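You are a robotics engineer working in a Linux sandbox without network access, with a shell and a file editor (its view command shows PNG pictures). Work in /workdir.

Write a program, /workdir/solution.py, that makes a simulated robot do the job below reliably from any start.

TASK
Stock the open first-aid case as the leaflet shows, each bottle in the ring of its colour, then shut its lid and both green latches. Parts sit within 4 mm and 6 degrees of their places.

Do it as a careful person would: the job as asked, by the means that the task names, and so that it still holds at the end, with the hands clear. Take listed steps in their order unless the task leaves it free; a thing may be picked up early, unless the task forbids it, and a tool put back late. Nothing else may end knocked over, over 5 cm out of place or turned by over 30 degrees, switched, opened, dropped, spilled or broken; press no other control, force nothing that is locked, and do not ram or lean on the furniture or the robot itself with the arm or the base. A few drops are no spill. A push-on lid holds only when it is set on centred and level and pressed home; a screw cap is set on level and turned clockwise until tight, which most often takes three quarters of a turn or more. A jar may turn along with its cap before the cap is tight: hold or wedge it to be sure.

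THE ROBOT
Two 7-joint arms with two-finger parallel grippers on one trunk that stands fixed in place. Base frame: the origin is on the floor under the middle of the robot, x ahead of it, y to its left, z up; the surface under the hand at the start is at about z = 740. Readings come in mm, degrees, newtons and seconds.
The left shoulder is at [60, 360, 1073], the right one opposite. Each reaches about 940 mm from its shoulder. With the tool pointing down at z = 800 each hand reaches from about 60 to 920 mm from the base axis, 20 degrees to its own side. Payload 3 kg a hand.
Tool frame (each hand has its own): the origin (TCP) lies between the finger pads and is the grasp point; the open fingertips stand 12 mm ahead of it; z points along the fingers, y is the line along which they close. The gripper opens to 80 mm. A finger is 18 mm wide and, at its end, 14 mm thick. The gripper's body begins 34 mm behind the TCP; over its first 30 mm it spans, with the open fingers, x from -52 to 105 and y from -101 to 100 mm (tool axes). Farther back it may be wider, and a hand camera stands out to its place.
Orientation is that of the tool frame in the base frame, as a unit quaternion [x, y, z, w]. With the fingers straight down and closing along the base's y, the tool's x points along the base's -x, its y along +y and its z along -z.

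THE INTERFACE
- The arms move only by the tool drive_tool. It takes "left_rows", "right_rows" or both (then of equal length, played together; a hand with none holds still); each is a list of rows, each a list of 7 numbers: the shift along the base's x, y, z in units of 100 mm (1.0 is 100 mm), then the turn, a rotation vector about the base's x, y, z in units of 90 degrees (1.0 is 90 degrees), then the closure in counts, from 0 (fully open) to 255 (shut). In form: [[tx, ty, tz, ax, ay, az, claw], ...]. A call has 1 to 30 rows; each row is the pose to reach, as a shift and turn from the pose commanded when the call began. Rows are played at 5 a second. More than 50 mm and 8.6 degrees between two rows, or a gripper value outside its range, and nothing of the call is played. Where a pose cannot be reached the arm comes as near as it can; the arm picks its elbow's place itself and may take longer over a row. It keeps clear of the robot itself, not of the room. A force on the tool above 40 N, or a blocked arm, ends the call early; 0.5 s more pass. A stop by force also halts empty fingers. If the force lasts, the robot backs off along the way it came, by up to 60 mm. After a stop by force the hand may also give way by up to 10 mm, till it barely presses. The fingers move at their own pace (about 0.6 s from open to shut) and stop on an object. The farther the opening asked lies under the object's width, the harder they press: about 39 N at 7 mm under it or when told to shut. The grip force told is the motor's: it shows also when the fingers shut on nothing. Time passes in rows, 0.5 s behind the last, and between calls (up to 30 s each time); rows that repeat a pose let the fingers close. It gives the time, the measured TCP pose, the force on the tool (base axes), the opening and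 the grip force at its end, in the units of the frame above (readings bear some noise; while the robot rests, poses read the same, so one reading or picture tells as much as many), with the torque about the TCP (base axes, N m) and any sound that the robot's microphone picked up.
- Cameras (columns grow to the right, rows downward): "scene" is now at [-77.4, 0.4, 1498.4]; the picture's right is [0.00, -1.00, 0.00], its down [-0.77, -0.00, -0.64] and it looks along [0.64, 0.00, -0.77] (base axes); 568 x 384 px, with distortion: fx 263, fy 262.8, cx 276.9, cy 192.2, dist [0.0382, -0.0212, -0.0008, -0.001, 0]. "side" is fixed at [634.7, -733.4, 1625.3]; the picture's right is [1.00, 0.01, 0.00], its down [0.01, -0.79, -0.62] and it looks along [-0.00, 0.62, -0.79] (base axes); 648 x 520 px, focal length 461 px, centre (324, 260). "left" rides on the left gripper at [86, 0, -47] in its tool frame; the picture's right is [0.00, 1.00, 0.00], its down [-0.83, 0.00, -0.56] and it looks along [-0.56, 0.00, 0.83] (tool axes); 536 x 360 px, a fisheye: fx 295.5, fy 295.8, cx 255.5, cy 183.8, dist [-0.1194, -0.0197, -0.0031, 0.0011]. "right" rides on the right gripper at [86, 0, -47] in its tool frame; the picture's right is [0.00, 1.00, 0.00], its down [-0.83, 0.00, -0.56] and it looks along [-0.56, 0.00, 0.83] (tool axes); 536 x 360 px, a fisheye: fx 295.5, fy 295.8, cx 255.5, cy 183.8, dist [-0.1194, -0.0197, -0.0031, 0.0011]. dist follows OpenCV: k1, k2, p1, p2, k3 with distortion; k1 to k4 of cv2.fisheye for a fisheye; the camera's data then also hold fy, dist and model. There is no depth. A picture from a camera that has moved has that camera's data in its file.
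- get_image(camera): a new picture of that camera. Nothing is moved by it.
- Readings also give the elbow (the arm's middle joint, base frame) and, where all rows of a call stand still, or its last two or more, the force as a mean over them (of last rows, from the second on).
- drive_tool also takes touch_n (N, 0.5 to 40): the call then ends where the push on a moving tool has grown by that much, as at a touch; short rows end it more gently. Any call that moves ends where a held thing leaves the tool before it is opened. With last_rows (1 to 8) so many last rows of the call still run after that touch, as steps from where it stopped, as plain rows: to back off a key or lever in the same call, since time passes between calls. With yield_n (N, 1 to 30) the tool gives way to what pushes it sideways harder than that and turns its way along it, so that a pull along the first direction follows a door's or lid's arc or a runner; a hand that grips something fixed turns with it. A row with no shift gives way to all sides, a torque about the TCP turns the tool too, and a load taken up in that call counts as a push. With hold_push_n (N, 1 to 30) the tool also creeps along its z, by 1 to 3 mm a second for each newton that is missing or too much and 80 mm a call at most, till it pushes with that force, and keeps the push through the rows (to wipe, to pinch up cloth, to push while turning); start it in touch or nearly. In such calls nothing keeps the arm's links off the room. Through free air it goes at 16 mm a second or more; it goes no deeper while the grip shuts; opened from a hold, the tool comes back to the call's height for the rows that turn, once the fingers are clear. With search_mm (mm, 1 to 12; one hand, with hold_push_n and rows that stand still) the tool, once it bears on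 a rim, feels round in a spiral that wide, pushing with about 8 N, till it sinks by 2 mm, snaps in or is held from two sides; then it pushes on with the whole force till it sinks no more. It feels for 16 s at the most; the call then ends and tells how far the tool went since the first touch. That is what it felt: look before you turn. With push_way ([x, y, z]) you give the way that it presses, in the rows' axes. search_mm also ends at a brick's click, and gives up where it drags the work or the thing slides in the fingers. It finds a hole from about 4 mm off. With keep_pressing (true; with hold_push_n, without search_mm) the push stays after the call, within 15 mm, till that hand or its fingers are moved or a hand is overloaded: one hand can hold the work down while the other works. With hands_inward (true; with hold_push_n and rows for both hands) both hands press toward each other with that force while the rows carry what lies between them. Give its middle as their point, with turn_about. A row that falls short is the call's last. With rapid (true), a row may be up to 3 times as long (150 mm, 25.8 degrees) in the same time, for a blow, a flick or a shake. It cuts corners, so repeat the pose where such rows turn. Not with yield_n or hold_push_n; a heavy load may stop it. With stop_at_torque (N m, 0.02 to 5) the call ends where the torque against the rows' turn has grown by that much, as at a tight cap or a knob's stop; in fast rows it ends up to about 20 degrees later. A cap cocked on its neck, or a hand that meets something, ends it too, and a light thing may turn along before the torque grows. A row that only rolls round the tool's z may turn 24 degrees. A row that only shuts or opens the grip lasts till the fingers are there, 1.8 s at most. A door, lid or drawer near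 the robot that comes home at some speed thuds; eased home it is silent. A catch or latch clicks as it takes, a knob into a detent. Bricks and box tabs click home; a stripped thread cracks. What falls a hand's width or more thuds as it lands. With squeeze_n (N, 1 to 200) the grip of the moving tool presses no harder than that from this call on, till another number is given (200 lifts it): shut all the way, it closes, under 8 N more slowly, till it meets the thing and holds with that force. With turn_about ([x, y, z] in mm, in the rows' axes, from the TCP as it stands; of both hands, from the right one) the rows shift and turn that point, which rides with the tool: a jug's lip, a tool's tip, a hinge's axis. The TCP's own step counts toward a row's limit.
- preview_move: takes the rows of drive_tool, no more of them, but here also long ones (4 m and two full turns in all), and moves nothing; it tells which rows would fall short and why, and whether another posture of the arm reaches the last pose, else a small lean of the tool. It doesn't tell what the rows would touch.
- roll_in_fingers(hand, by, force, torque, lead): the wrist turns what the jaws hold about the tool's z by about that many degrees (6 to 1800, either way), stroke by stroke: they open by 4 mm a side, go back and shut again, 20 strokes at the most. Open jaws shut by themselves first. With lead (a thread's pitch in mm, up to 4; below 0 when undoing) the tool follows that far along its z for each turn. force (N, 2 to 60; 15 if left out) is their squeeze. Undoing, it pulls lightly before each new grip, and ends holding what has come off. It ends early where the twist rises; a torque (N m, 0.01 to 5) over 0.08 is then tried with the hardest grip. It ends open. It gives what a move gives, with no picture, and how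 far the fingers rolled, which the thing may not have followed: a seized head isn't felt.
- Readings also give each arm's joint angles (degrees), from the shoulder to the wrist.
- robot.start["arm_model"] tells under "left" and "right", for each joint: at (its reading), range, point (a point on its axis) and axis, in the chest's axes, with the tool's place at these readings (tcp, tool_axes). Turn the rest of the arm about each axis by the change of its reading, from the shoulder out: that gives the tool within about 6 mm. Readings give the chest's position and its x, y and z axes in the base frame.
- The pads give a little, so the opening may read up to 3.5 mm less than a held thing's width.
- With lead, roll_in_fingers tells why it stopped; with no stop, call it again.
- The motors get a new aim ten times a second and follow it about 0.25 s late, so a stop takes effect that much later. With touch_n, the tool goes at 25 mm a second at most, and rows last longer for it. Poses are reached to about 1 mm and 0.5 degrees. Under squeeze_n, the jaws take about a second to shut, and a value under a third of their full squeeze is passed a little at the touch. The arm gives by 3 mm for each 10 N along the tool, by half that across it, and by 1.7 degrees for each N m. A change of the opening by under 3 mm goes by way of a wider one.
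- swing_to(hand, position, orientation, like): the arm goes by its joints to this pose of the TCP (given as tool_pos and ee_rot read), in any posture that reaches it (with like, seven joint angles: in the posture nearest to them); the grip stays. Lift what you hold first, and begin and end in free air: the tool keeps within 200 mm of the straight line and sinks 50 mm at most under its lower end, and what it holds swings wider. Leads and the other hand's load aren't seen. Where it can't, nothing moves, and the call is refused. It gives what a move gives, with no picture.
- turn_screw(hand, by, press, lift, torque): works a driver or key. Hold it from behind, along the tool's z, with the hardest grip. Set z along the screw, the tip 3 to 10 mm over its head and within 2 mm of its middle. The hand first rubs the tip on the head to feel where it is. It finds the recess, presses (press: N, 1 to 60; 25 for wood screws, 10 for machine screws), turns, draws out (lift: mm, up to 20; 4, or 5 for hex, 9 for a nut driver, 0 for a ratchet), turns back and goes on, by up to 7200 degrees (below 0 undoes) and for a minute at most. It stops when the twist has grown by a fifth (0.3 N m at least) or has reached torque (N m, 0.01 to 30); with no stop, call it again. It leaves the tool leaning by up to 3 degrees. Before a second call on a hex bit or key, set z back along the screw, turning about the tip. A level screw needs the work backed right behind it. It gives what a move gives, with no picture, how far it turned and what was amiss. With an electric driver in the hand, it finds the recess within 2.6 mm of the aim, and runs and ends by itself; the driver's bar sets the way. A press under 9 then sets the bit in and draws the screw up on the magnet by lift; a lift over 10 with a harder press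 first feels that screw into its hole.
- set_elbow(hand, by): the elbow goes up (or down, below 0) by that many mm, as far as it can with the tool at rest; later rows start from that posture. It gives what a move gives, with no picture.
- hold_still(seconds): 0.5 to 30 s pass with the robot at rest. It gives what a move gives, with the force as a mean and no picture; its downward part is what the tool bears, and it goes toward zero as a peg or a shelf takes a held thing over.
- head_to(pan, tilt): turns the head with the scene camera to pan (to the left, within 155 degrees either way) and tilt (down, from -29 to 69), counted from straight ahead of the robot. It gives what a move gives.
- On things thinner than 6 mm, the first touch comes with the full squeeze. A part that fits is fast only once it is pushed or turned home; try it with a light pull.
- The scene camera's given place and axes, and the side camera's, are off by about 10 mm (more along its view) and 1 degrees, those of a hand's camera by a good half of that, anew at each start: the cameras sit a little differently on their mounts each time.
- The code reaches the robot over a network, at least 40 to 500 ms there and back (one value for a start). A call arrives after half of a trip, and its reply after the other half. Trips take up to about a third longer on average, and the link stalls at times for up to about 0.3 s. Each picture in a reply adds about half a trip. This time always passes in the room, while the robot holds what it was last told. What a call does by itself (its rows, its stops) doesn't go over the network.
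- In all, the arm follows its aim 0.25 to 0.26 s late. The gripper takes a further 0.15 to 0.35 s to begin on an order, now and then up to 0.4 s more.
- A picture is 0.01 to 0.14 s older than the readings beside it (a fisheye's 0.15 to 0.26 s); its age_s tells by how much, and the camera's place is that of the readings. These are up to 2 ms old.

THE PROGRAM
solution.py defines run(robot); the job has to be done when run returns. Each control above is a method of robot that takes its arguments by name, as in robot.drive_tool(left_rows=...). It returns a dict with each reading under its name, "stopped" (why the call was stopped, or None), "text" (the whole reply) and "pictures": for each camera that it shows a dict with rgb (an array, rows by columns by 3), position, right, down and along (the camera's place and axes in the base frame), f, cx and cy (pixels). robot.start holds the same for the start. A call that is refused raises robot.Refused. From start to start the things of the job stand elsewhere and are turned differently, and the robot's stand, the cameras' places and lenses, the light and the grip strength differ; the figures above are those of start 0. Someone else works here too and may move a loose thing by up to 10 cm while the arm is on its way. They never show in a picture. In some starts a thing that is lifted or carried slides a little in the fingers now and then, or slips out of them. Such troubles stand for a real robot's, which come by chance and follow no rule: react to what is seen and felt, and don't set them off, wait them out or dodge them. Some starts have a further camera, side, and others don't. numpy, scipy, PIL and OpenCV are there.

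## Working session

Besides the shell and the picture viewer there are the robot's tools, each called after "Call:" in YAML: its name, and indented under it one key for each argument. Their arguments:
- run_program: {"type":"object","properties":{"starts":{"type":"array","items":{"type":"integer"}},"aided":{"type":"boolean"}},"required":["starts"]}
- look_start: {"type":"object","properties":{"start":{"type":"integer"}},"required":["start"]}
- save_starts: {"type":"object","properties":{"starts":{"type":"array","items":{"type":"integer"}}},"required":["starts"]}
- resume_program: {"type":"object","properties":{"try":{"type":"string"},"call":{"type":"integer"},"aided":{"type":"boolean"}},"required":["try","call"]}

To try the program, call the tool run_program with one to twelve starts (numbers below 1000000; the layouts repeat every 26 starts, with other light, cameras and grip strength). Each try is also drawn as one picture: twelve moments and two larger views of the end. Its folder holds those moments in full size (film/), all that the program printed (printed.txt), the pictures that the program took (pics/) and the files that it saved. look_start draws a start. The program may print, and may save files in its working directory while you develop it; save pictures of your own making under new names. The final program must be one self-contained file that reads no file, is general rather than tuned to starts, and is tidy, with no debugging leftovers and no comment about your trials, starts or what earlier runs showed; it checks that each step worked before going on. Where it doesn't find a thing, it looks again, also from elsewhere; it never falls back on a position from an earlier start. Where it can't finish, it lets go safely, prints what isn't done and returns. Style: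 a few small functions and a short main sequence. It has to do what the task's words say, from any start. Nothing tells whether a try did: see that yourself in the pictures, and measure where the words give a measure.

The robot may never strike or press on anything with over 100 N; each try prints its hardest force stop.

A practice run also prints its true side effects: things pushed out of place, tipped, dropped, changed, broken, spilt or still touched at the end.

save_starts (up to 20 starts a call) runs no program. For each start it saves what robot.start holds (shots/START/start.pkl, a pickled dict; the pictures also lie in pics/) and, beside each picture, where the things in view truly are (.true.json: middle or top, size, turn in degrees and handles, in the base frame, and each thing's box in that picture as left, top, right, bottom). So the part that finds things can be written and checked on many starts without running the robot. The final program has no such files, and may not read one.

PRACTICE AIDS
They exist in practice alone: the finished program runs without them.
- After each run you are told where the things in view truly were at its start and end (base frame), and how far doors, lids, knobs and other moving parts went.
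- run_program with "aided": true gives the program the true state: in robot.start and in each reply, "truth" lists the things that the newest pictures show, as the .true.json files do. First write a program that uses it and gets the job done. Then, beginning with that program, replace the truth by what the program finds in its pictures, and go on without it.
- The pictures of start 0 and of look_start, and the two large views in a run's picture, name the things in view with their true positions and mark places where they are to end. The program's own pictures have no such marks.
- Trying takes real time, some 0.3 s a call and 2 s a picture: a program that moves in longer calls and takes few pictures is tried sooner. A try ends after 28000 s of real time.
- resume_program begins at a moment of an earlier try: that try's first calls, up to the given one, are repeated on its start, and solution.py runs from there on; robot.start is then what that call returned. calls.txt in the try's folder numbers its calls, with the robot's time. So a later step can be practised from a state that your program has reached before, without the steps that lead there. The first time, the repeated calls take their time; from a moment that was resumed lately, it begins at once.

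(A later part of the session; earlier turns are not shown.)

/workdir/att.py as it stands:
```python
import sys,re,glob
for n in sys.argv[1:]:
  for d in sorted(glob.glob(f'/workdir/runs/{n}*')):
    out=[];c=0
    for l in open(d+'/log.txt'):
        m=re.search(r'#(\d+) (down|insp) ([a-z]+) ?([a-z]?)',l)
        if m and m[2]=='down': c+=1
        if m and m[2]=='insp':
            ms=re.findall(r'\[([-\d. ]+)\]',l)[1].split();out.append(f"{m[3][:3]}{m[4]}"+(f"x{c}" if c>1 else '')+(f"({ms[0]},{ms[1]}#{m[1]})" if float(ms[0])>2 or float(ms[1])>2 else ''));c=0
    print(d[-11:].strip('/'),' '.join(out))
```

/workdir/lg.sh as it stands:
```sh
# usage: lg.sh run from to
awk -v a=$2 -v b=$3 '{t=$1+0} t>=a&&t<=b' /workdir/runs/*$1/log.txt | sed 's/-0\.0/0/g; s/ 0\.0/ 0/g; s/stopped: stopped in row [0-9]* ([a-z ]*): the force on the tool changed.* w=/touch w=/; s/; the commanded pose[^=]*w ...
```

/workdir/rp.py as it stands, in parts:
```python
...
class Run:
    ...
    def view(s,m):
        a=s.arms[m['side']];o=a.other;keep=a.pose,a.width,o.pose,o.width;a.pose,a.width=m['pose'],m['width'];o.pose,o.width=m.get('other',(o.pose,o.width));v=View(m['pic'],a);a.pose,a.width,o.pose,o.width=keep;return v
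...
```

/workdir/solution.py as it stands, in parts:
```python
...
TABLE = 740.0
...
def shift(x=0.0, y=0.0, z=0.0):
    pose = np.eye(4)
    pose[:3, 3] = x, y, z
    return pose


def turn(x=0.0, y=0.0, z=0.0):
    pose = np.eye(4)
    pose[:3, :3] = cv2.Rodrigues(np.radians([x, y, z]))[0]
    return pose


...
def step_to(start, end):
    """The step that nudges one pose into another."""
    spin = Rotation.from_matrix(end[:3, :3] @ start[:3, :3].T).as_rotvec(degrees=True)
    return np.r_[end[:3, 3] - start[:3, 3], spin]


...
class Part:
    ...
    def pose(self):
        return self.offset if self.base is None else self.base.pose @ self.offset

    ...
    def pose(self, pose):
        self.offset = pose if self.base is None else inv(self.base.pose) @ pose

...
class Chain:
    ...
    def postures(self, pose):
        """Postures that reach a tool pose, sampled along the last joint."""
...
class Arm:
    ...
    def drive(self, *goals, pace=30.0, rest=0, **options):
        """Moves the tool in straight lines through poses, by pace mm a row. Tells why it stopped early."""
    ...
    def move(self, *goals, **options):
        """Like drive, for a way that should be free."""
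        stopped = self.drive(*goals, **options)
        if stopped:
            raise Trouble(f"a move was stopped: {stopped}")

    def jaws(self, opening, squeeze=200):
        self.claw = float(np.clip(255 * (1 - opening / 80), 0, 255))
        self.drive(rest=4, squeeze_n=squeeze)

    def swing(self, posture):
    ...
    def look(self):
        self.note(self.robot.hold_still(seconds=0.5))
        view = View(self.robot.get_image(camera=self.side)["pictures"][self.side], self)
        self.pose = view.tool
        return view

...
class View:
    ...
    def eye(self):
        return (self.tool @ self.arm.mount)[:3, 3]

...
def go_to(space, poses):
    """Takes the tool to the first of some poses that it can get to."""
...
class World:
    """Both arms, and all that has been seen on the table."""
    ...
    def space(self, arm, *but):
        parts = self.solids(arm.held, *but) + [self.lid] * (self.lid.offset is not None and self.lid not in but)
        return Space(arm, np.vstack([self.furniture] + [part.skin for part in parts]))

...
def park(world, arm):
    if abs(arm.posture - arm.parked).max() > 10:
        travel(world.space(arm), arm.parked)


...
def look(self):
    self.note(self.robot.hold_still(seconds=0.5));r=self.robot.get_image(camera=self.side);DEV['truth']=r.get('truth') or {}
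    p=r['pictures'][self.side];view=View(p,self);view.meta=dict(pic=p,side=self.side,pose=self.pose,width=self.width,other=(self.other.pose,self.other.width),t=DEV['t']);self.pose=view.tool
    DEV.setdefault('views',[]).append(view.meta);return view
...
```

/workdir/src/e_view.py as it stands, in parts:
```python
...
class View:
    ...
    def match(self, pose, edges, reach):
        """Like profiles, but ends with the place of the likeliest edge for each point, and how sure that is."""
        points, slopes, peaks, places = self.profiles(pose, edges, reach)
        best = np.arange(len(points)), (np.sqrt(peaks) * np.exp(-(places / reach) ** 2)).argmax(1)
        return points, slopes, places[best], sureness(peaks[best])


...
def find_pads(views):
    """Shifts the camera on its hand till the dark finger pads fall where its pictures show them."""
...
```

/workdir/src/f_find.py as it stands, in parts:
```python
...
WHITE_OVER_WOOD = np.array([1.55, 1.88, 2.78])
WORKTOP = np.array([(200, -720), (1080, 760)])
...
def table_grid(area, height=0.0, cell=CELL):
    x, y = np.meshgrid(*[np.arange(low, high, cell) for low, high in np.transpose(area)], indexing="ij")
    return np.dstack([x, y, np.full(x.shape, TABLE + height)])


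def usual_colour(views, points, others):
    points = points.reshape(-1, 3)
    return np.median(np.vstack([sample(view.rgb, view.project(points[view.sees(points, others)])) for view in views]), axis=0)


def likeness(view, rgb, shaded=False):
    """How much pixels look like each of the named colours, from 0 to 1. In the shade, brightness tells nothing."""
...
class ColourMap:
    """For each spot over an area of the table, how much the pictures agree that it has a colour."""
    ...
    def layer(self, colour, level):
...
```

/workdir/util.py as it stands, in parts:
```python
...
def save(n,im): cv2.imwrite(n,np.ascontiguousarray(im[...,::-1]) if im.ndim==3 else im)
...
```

```bash
cd /workdir && cat src/i_way.py src/a_geometry.py; sh lg.sh 025_start42 150 420 | head -30; sh lg.sh 025_start44 330 700 | head -40
```

```text
# ---------------------------------------------------------------- making way

WALL_GRIPS = pitched([(0, shift(-38, -81.85, 81) @ twin @ downward()) for twin in TWO_WAYS])[:10]
WALL_OPENING = 12


def slide_path(start, end):
    step = step_to(start, end)
    return [nudged(start, step * share) for share in spread(0, 1, 1 / (norm(step * [1, 1, 0, 0, 0, 4]) / 15 + 1))]


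def case_stands(world, fixed):
    """The poses that the case can be slid to, nearest first, each with the loose items that are in the way.
    Those with none come first."""
    start, kit = world.case.pose, world.kit()
    own = cKDTree(moved(inv(start), np.vstack([world.case.skin, world.lid.skin])))
    loose = [item for item in world.solids(*kit, *fixed) if isinstance(item, Item)]
    groups = [np.vstack([world.furniture] + [part.skin[::5] for part in world.solids(*kit, *loose)])] + [item.skin[::5] for item in loose]
    points, firsts = np.vstack(groups), np.cumsum([0] + [len(group) for group in groups[:-1]])

    def gaps(pose):
        return np.minimum.reduceat(own.query(moved(inv(pose), points), distance_upper_bound=25)[0], firsts)

    least, crowded = np.minimum(gaps(start) - 1, 15), []
    steps = [np.array([x, y, 0, 0, 0, yaw]) for x, y, yaw in product(range(-320, 161, 40), range(-200, 201, 40), range(-60, 61, 20))]
    for step in sorted(steps, key=lambda step: norm(step * [1, 1, 0, 0, 0, 4]))[1:]:
        pose = nudged(start, step)
        handy = max(norm((pose[:3, 3] - arm.chain.shoulder)[:2]) for arm in world.arms) < 770
        if handy and world.on_table(moved(pose, CASE.rims[:, :3]), 20).all() and gaps(pose)[0] > 15:
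            hit = np.any([gaps(between) < least for between in slide_path(start, pose)], axis=0)
            if not hit.any():
                yield pose, []
            elif not hit[0]:
                crowded.append((pose, [item for item, is_hit in zip(loose, hit[1:]) if is_hit]))
    yield from sorted(crowded, key=lambda stand: sum(norm(item.shape.size) for item in stand[1]))


def plan_slide(world, arm, goal):
    """The approach to the case's front wall by which an arm can slide it to a pose."""
    path = slide_path(world.case.pose, goal)[:-1:3] + [goal]
    spaces = []
    for pose in path + [goal]:
        with world.supposing(pose):
            spaces.append(world.space(arm).with_hand(WALL_OPENING))
    return plan_stroke(spaces, [(cost, [pose @ grip for pose in path + [shift(z=90) @ goal]], grip) for cost, grip in WALL_GRIPS])


def access_test(world, items):
    """A test of whether the case, where it stands, lets an arm get at one of some items; None if it never would."""
    def has_access():
        spaces = {arm: Space(arm, np.vstack([part.skin[::2] for part in kit])) for arm in world.arms}
        return any(spaces[arm].with_hand(pick_opening(item.width)).room(postures, 12) >= 12 for item, arm, postures in picks)

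    kit, picks = world.kit(), []
    for item, arm in product(items, world.arms):
        space = world.space(arm, item, *kit)
        for cost, grip in item.grips[:0 if item in kit else None]:
            if sum(pick[:2] == (item, arm) for pick in picks) < 6:
                picks += [(item, arm, pick.postures[::-3]) for pick in [plan_pick(space, item, grip, 30 - cost)] if pick]
    return has_access if picks else None


def plan_way(world, suits, fixed):
    """Seeks a stand for the case that suits, without disturbing some fixed items. Gives the items that are
    in the way, the stand, and the arm and approach for sliding it there; or None."""
    deadline = time.process_time() + 100
    for pose, in_the_way in case_stands(world, fixed):
        with world.supposing(pose):
            suitable = suits()
        for arm in world.arms_for(world.case.middle) * suitable:
            approach = plan_slide(world, arm, pose)
            if approach:
                return in_the_way, pose, arm, approach
        if time.process_time() > deadline:
            break
    return None


"""Stocks the first-aid case as its leaflet shows, then shuts the lid and both latches.

Lengths are in mm, angles in degrees and forces in N. A pose is a 4 x 4 matrix.
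"""
import time
from contextlib import contextmanager
from copy import copy
from itertools import product, repeat

import cv2
import numpy as np
from numpy.linalg import inv, norm
from scipy.ndimage import distance_transform_edt
from scipy.spatial import cKDTree
from scipy.spatial.transform import Rotation

TABLE = 740.0
UP = np.array([0.0, 0.0, 1.0])


class Trouble(Exception):
    """A step did not work."""


# ---------------------------------------------------------------- poses

def shift(x=0.0, y=0.0, z=0.0):
    pose = np.eye(4)
    pose[:3, 3] = x, y, z
    return pose


def turn(x=0.0, y=0.0, z=0.0):
    pose = np.eye(4)
    pose[:3, :3] = cv2.Rodrigues(np.radians([x, y, z]))[0]
    return pose


def moved(pose, points):
    return np.asarray(points, float) @ pose[:3, :3].T + pose[:3, 3]


def nudged(pose, step):
    """The pose shifted by step[:3] and turned on the spot by step[3:], both in the outer frame."""
    out = turn(*step[3:]) @ pose
    out[:3, 3] = pose[:3, 3] + step[:3]
    return out


def step_to(start, end):
    """The step that nudges one pose into another."""
    spin = Rotation.from_matrix(end[:3, :3] @ start[:3, :3].T).as_rotvec(degrees=True)
    return np.r_[end[:3, 3] - start[:3, 3], spin]


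def nearest_on(path, pose):
    """The pose on the straight lines through a path's poses that is nearest to another."""
    feet = []
    for start, end in zip(path, path[1:]):
        step = step_to(start, end)
        feet.append(nudged(start, step * np.clip(step_to(start, pose) @ step / (step @ step + 1e-9), 0, 1)))
    return min(feet, key=lambda foot: norm(step_to(foot, pose)))


def yaw_of(pose):
    return np.degrees(np.arctan2(pose[1, 0], pose[0, 0]))


def angle(a, b):
    return np.degrees(np.arccos(np.clip(np.dot(a, b) / norm(a) / norm(b), -1, 1)))


def unit(vectors):
    return vectors / (norm(vectors, axis=-1, keepdims=True) + 1e-12)


def downward(yaw=0.0, pitch=0.0):
    """Fingers down, with the hand camera looking toward yaw and the fingers pitched that way."""
    return turn(z=yaw) @ turn(y=180 - pitch)


168s #5 spot case 0.68 [0.2 0 0 0 0 0] err[0.7 0.4 0.1]
178s #6 spot case 0.60 [-0.4 0.5 0 0 0 0] err[0.3 0.8 0.1]
178s #7 side tall divider [-0.4 0.5 0 0 0 0]
178s #8 load tall divider 0.61 0.70 [1.0 0.3 0 -0.3 0.9 0.1] err[0.6 0.2 0.1]
183s stopped: stopped in row 12 (left hand): the held thing left the tool w=0.0 at [552.2, -68.3, 886.0]
183s #9 TROUBLE case a move was stopped: stopped in row 12 (left hand): the held thing left the tool; the commanded pose is now the measured
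210s #10 seek tall divider True [0.0 0 114.2]
255s #11 seek tall divider ['tall divider']
255s #12 way case [] [-40.0 -40.0 0 0 0 0]
285s #13 spot case 0.68 [-0.6 0.7 0 0 0 0] err[0.1 1.0 0.1]
291s #14 spot case 0.60 [0.1 0 0 0 0 -0.1] err[0.2 1.0 0.1]
301s #15 slid case 3.00 None
308s #16 spot case 0.67 [-0.3 -0.6 0 0 0 0.3] err[-0.3 -0.2 0.3]
308s #17 plan low divider left True 13.36 [0.0 0 40.0]
326s #18 spot low divider 0.68 [1.0 0.4 0 0 0 -0.4] err[0.6 -0.3 0]
332s #19 spot low divider 0.77 [-0.3 0.1 0 0 0 0.4] err[0.3 -0.2 0]
340s #20 grip low divider 2.40 [0.8 0.3 0.1 0.2 0 0.2] 78
358s #21 spot case 0.60 [0 -0.2 0 0 0 -0.1] err[-0.3 -0.4 0.3]
365s #22 spot case 0.58 [-0.2 0.7 0 0 0 0] err[-0.5 0.3 0.3]
365s #23 side low divider [-0.2 0.7 0 0 0 0]
365s #24 load low divider 0.67 0.68 [-0.5 0.1 5.2 -0.1 -0.8 0] err[-0.7 -0.5 5.3]
371s #25 spot case 0.59 [0.2 -0.1 0 0 0 -0.1] err[-0.2 -0.5 0.3]
375s #26 spot case 0.57 [-0.1 0.4 0 0 0 0.1] err[-0.2 -0.2 0.3]
375s #27 side low divider [-0.1 0.4 0 0 0 0.1]
375s #28 load low divider 0.74 0.74 [0.3 0.2 0.3 -0.2 0.4 0] err[-0.4 -0.4 0.5]
396s touch w=2.2 at [562.0, -23.8, 789.9]
397s #29 spot case 0.41 [0.1 0 0 0 0 0] err[-0.1 0.4 0.3]
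401s #30 spot case 0.54 [-0.2 0.6 0 0 0 0] err[-0.3 1.0 0.3]
401s #31 side low divider [-0.2 0.6 0 0 0 0]
401s #32 load low divider 0.54 0.54 [1.4 0 1.2 0 0.9 0] err[0 0.3 0.3]
332s #35 spot case 0.62 [0.2 0.2 0 0 0 0] err[0.2 0.6 0.2]
332s #36 load syrup carton 0.83 0.83 [-0.1 0 0.2 0 0.3 0] err[0.1 0.3 -0.3]
339s #37 spot case 0.56 [-0.1 0.2 0 0 0 0] err[0.1 0.8 0.2]
339s #38 load syrup carton 0.87 0.87 [0 0.1 0.2 -0.1 0.3 -0.1] err[0.1 -0.3 -0.1]
348s #39 spot case 0.54 [-0.1 0.1 0 0 0 0] err[0.0 0.8 0.2]
348s #40 load syrup carton 0.87 0.87 [0 0.1 0.2 -0.1 0.3 0] err[0.1 0.1 0.5]
348s #41 down syrup carton 2 30 [0.0 0 0 0 0 0] 0.32 0.75
357s #42 spot case 0.61 [-4.2 -1.7 0 0 0 -0.6] err[-0.2 1.1 0.2]
357s #43 insp syrup carton 0.80 0.95 [4.9 0.3 0 0 0 0.6] [7.1 0.6] 0.81 err[0.0 0 0.1]
364s #44 spot syrup carton 0.66 [-0.3 0.1 0 0 0 -0.3] err[-0.2 0.1 0.1]
372s touch w=0.0 at [567.6, 42.2, 796.2]
375s #45 drag syrup carton [-7.0 -1.3 0 0 0 -0.6] None
378s #46 spot case 0.60 [0 0 0 0 0 0.3] err[-0.2 1.1 0.2]
378s #47 spot syrup carton 0.53 [1.7 -0.1 0 0 0 0.7] err[0.5 0.2 0.1]
378s #48 plan wipes pack left True 19.07 [0.0 0 29.9]
396s #49 spot wipes pack 0.75 [0.2 -0.3 0 0 0 -0.1] err[0.1 0.6 0.5]
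401s #50 spot wipes pack 0.63 [-0.1 -0.4 0 0 0 0] err[0.0 0.2 0.4]
401s #51 watch tray 0.17
407s #52 grip wipes pack 50.90 [0.0 -0.2 -0.3 0.1 -0.1 -0.1] 283
422s #53 spot case 0.64 [0.1 -0.3 0 0 0 -0.1] err[-0.1 0.8 0.2]
422s #54 load wipes pack 0.73 0.73 [-0.1 0 0 0.1 -0.1 0.1] err[0.4 -0.6 -0.3]
428s #55 spot case 0.58 [0 -0.1 0 0 0 0] err[-0.2 0.7 0.2]
428s #56 load wipes pack 0.79 0.79 [-0.1 0 0 0 -0.1 0] err[0.5 -0.5 0.1]
438s #57 spot case 0.59 [0.0 0 0 0 0 0] err[-0.2 0.7 0.2]
438s #58 load wipes pack 0.80 0.80 [-0.1 -0.1 0 0.1 -0.1 0] err[0.4 -0.2 -0.3]
438s #59 down wipes pack 2 34 [0.0 0 0 0 0 0] 1.04 1.25
447s #60 spot case 0.57 [0.1 -0.2 0 0 0 0] err[-0.1 0.6 0.2]
447s #61 insp wipes pack 0.73 0.88 [0.1 0.3 0 0 0 -0.1] [1.8 0.1] 0.87 err[0.6 -0.1 0.6]
447s #62 plan bottle carrier right False 6.21 [0.0 0 74.0]
468s #63 spot bottle carrier 03 [0.2 -0.1 0 0 0 0] err[-73.6 60.0 0]
468s #64 TROUBLE case the bottle carrier is not where it was
493s #65 seek bottle carrier False [73.6 -59.8 44.0]
493s #66 TROUBLE case the bottle carrier cannot be found or got at
493s #67 TROUBLE case the bottle carrier cannot be found or got at
493s #68 TROUBLE case the bottle carrier cannot be found or got at
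493s #69 TROUBLE case the bottle carrier cannot be found or got at
493s #70 TROUBLE case the bottle carrier cannot be found or got at
493s #71 TROUBLE case the bottle carrier cannot be found or got at
493s #72 TROUBLE case the bottle carrier cannot be found or got at
493s #73 TROUBLE case the bottle carrier cannot be found or got at
```

```bash
cd /workdir && cat > t7.py <<'E'
from rp import *
import dev;dev.log=lambda *a:None
R=Run('025_start30');w=R.w
V=[R.view(m) for m in R.d['views'][:2]]
PAL=np.array([(150,110,60),(255,255,255),(170,230,200),(0,160,0),(0,110,110),(40,70,255),(255,230,0),(110,40,0),(255,130,150),(230,200,150)])
ims=[]
for arm in w.arms:
    own=[v for v in V if v.arm is arm]
    arm.white=usual_colour(own, table_grid([(300, -500), (900, 500)], cell=15), []) * WHITE_OVER_WOOD
    find_pads(own)
    ims.append((likeness(own[0],own[0].rgb)@PAL).astype(np.uint8)[::-1,::-1])
C=ColourMap(V,WORKTOP)
L=(C.layer('white',4)*255).astype(np.uint8)[::-1,::-1]
ims.append(cv2.resize(np.dstack([L]*3),(536,360)))
from PIL import Image
Image.fromarray(np.hstack(ims)).resize((1206,270)).save('v1.png')
E
python t7.py
```

```text
(no output)
```

View /workdir/v1.png

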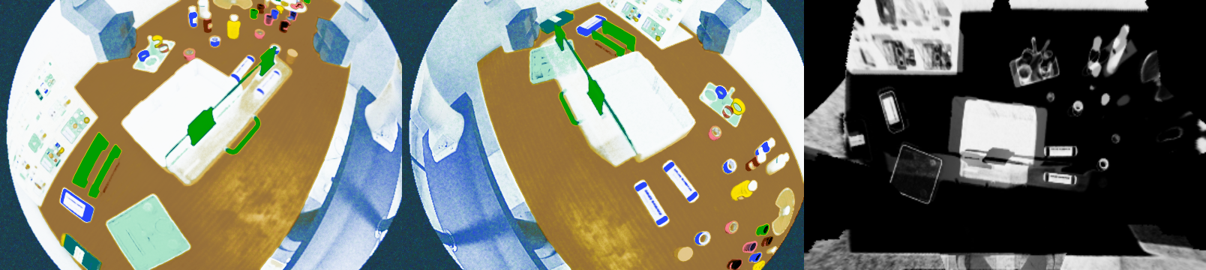

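```bash
cd /workdir && cp -r src src_bak4 && cat src/*.py > solution.py && cat >> solution.py <<'E'
np.set_printoptions(suppress=True,precision=1,linewidth=200)
def log(*a): pass
def run(robot):
    w=World(robot);L,R=w.arms
    for a in w.arms: a.move(shift(z=max(TABLE + 440 - a.pose[2, 3], 0)) @ a.pose)
    for a in w.arms: park(w,a)
    def frame(x,z,p):
        T=np.eye(4);T[:3,0]=x;T[:3,2]=z;T[:3,1]=np.cross(z,x);T[:3,3]=p;return T
    h=42
    I=shift(520,0,1060)@turn(x=45)
    A=I@frame((-1,0,0),(0,-1,0),(-40,9,h/2))
    L.jaws(h);R.jaws(19)
    go_to(w.space(L),[A])
    for al in (68,50,25):
        B=I@frame((1,0,0),(0,0,-1),(al,0,h-2))
        P=B@shift(z=-150)
        if al==68: R.swing(min(R.chain.postures(P),key=R.awkwardness))
        R.drive(P)
        s=R.drive(B,pace=5,rest=2,touch_n=4)
        print(al,s,(inv(B)@R.pose)[:3,3],L.posture,R.posture)
        rows=[(step_to(R.aim,B)/np.repeat([100,90],3)).tolist()+[R.claw]]
        if s: print(robot.preview_move(right_rows=rows)['text'][:400])
        R.look()
        R.drive(P)
    try: print(robot.swing_to(hand='right',position=[-46,88,985],orientation=[0,1,0,0])['stopped'])
    except robot.Refused as e: print(e)
E
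```

```text
(no output)
```

Call:
run_program:
  starts: [0]
  aided: true

```text
start 0: the program ran to its end; ended at 60 s after 28 calls; force stops 0; side effects: none; picture: runs/026_start0/film.png
truly, at the start (base frame, mm): first-aid case middle [509.0, 0.0, 780.0], turned 138.0 degrees; low divider middle [721.0, 187.0, 767.0], turned -92.0 degrees; tall divider middle [771.0, 186.0, 780.0], turned -92.0 degrees; chest syrup carton middle [387.0, 412.0, 760.0], turned 52.0 degrees; blue wipes pack middle [632.0, 489.0, 754.0], turned -157.0 degrees; spirit bottle middle [651.0, -289.0, 798.0], turned 60.0 degrees; lotion bottle middle [634.0, -381.0, 789.0], turned -168.0 degrees; saline bottle middle [688.0, -203.0, 788.0], turned 80.0 degrees; iodine bottle middle [900.0, -403.0, 784.0], turned -116.0 degrees; bottle carrier middle [791.0, -221.0, 784.0], turned 178.0 degrees; sleeved gauze bandage middle [490.0, -244.0, 754.0], turned -157.0 degrees; sleeved gauze bandage middle [568.0, -275.0, 754.0], turned 176.0 degrees; pink strapping roll middle [794.0, -404.0, 752.0], turned -74.0 degrees; pink strapping roll middle [724.0, -452.0, 752.0], turned -52.0 degrees; blue strapping roll middle [430.0, -505.0, 752.0], turned 118.0 degrees; blue strapping roll middle [340.0, -251.0, 752.0], turned 149.0 degrees
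truly, at the end (base frame, mm): first-aid case middle [509.0, 0.0, 780.0], turned 138.0 degrees; low divider middle [721.0, 187.0, 767.0], turned -92.0 degrees; tall divider middle [771.0, 186.0, 780.0], turned -92.0 degrees; chest syrup carton middle [387.0, 412.0, 760.0], turned 52.0 degrees; blue wipes pack middle [632.0, 489.0, 754.0], turned -157.0 degrees; spirit bottle middle [651.0, -289.0, 798.0], turned 60.0 degrees; lotion bottle middle [634.0, -381.0, 789.0], turned -168.0 degrees; saline bottle middle [688.0, -203.0, 788.0], turned 80.0 degrees; iodine bottle middle [900.0, -403.0, 784.0], turned -116.0 degrees; bottle carrier middle [791.0, -221.0, 784.0], turned 178.0 degrees; sleeved gauze bandage middle [490.0, -244.0, 754.0], turned -157.0 degrees; sleeved gauze bandage middle [568.0, -275.0, 754.0], turned 176.0 degrees; pink strapping roll middle [794.0, -404.0, 752.0], turned -74.0 degrees; pink strapping roll middle [724.0, -452.0, 752.0], turned -52.0 degrees; blue strapping roll middle [430.0, -505.0, 752.0], turned 118.0 degrees; blue strapping roll middle [340.0, -251.0, 752.0], turned 149.0 degrees
68 None [-0.3 -0.2 -0.1] [ 17.6  -6.8  16.5 132.6  62.   43.5  -8.9] [  38.5    5.8  -15.   116.4   56.9   52.6 -190.5]
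50 None [-0.2  0.5 -0.2] [ 17.6  -6.8  16.5 132.6  62.   43.5  -8.9] [  43.     3.1  -18.5  119.9   57.1   51.1 -190.5]
25 None [ 0.   0.  -0.4] [ 17.6  -6.8  16.5 132.6  62.   43.6  -8.9] [  42.1   -0.8  -15.8  124.5   56.7   48.9 -190. ]
None
```

```bash
cd /workdir; cat > t8.py <<'E'
import glob,re,sys,collections,numpy as np
D=collections.defaultdict(list)
for f in sorted(glob.glob(f'runs/{sys.argv[1]}*/log.txt')):
    for l in open(f):
        m=re.match(r'\d+s #\d+ review (.*) ([\d.]+) ([\d.]+) \[([\d.]+) ([\d.]+)\]',l)
        if m: D[m[1]].append([float(x) for x in m.groups()[1:]])
for k,v in D.items():
    v=np.array(v);print(k,len(v),'share min',v[:,0].min(),'agree min',v[:,1].min(),'miss',np.sort(v[:,2])[::-1][:7],v[:,3].max())
E
python t8.py 025; python att.py 025 | cut -c1-220
```

```text
low divider 6 share min 0.67 agree min 0.28 miss [2.3 1.1 0.9 0.7 0.5 0.3] 0.3
tall divider 12 share min 0.59 agree min 0.41 miss [3.7 1.7 1.7 1.5 1.4 1.3 1.2] 0.2
syrup carton 6 share min 0.66 agree min 0.68 miss [2.2 1.7 1.1 0.9 0.6 0.6] 1.1
wipes pack 6 share min 0.79 agree min 0.85 miss [2.2 1.8 1.4 1.2 1.2 0.7] 1.9
bottle carrier 12 share min 0.59 agree min 0.55 miss [2.4 1.8 1.8 1.5 1.3 1.2 1. ] 0.8
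iodine bottle 12 share min 0.7 agree min 0.32 miss [2.  1.4 1.3 1.2 1.1 1.  0.9] 0.0
saline bottle 12 share min 0.66 agree min 0.84 miss [2.5 2.1 1.3 1.2 1.1 1.  1. ] 0.0
lotion bottle 12 share min 0.56 agree min 0.84 miss [2.4 1.1 1.  0.9 0.9 0.8 0.6] 0.0
spirit bottle 12 share min 0.51 agree min 0.7 miss [2.3 2.3 1.6 1.3 1.2 1.  0.9] 0.0
tray 6 share min 0.55 agree min 0.78 miss [0.9 0.7 0.6 0.5 0.4 0.4] 0.3
gauze bandage 12 share min 0.62 agree min 0.69 miss [1.6 1.5 1.5 1.2 0.9 0.8 0.8] 0.5
blue roll 6 share min 0.59 agree min 0.48 miss [3.4 2.3 1.5 1.1 0.5 0.3] 0.0
pink roll 6 share min 0.58 agree min 0.69 miss [1.1 1.  0.8 0.8 0.7 0.5] 0.0
beige roll 6 share min 0.48 agree min 0.62 miss [1.1 0.8 0.7 0.6 0.5 0.2] 0.0
025_start30 
025_start31 lowd tald syrc(4.8,0.1#54) wipp botc iodb salb lotb spib tra gaub gaub blur pinr blur pinr beir
025_start33 lowd tald syrc(4.1,0.2#52) wipp botc iodb(2.4,0.0#104) salb lotb spib tra gaub gaub pinr blur blur pinr beir
025_start35 lowd tald syrc(3.5,0.5#54) wipp(4.2,0.1#71) botc iodb(2.8,0.0#113) salb(3.1,0.0#130) salb lotb spib tra gaub gaub blur pinr pinr beir blur
025_start37 lowd tald syrc(7.3,0.8#51) wipp botc iodb salb lotb spib tra gaub gaub blur pinr blur pinr beir
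025_start41 lowd tald syrc(3.9,0.3#51) wipp(2.2,0.9#68) botc iodb salb lotb spib tra gaub gaub blur pinr blur pinr beir
025_start42 lowd(2.3,0.0#35)
025_start44 tald lowd syrc(7.1,0.6#43) wipp
025_start46 tald lowd syrc(6.7,0.5#52) wipp botc iodb salb lotb spib trax2 gaub gaub blur pinr blur pinr beir
025_start47 
```

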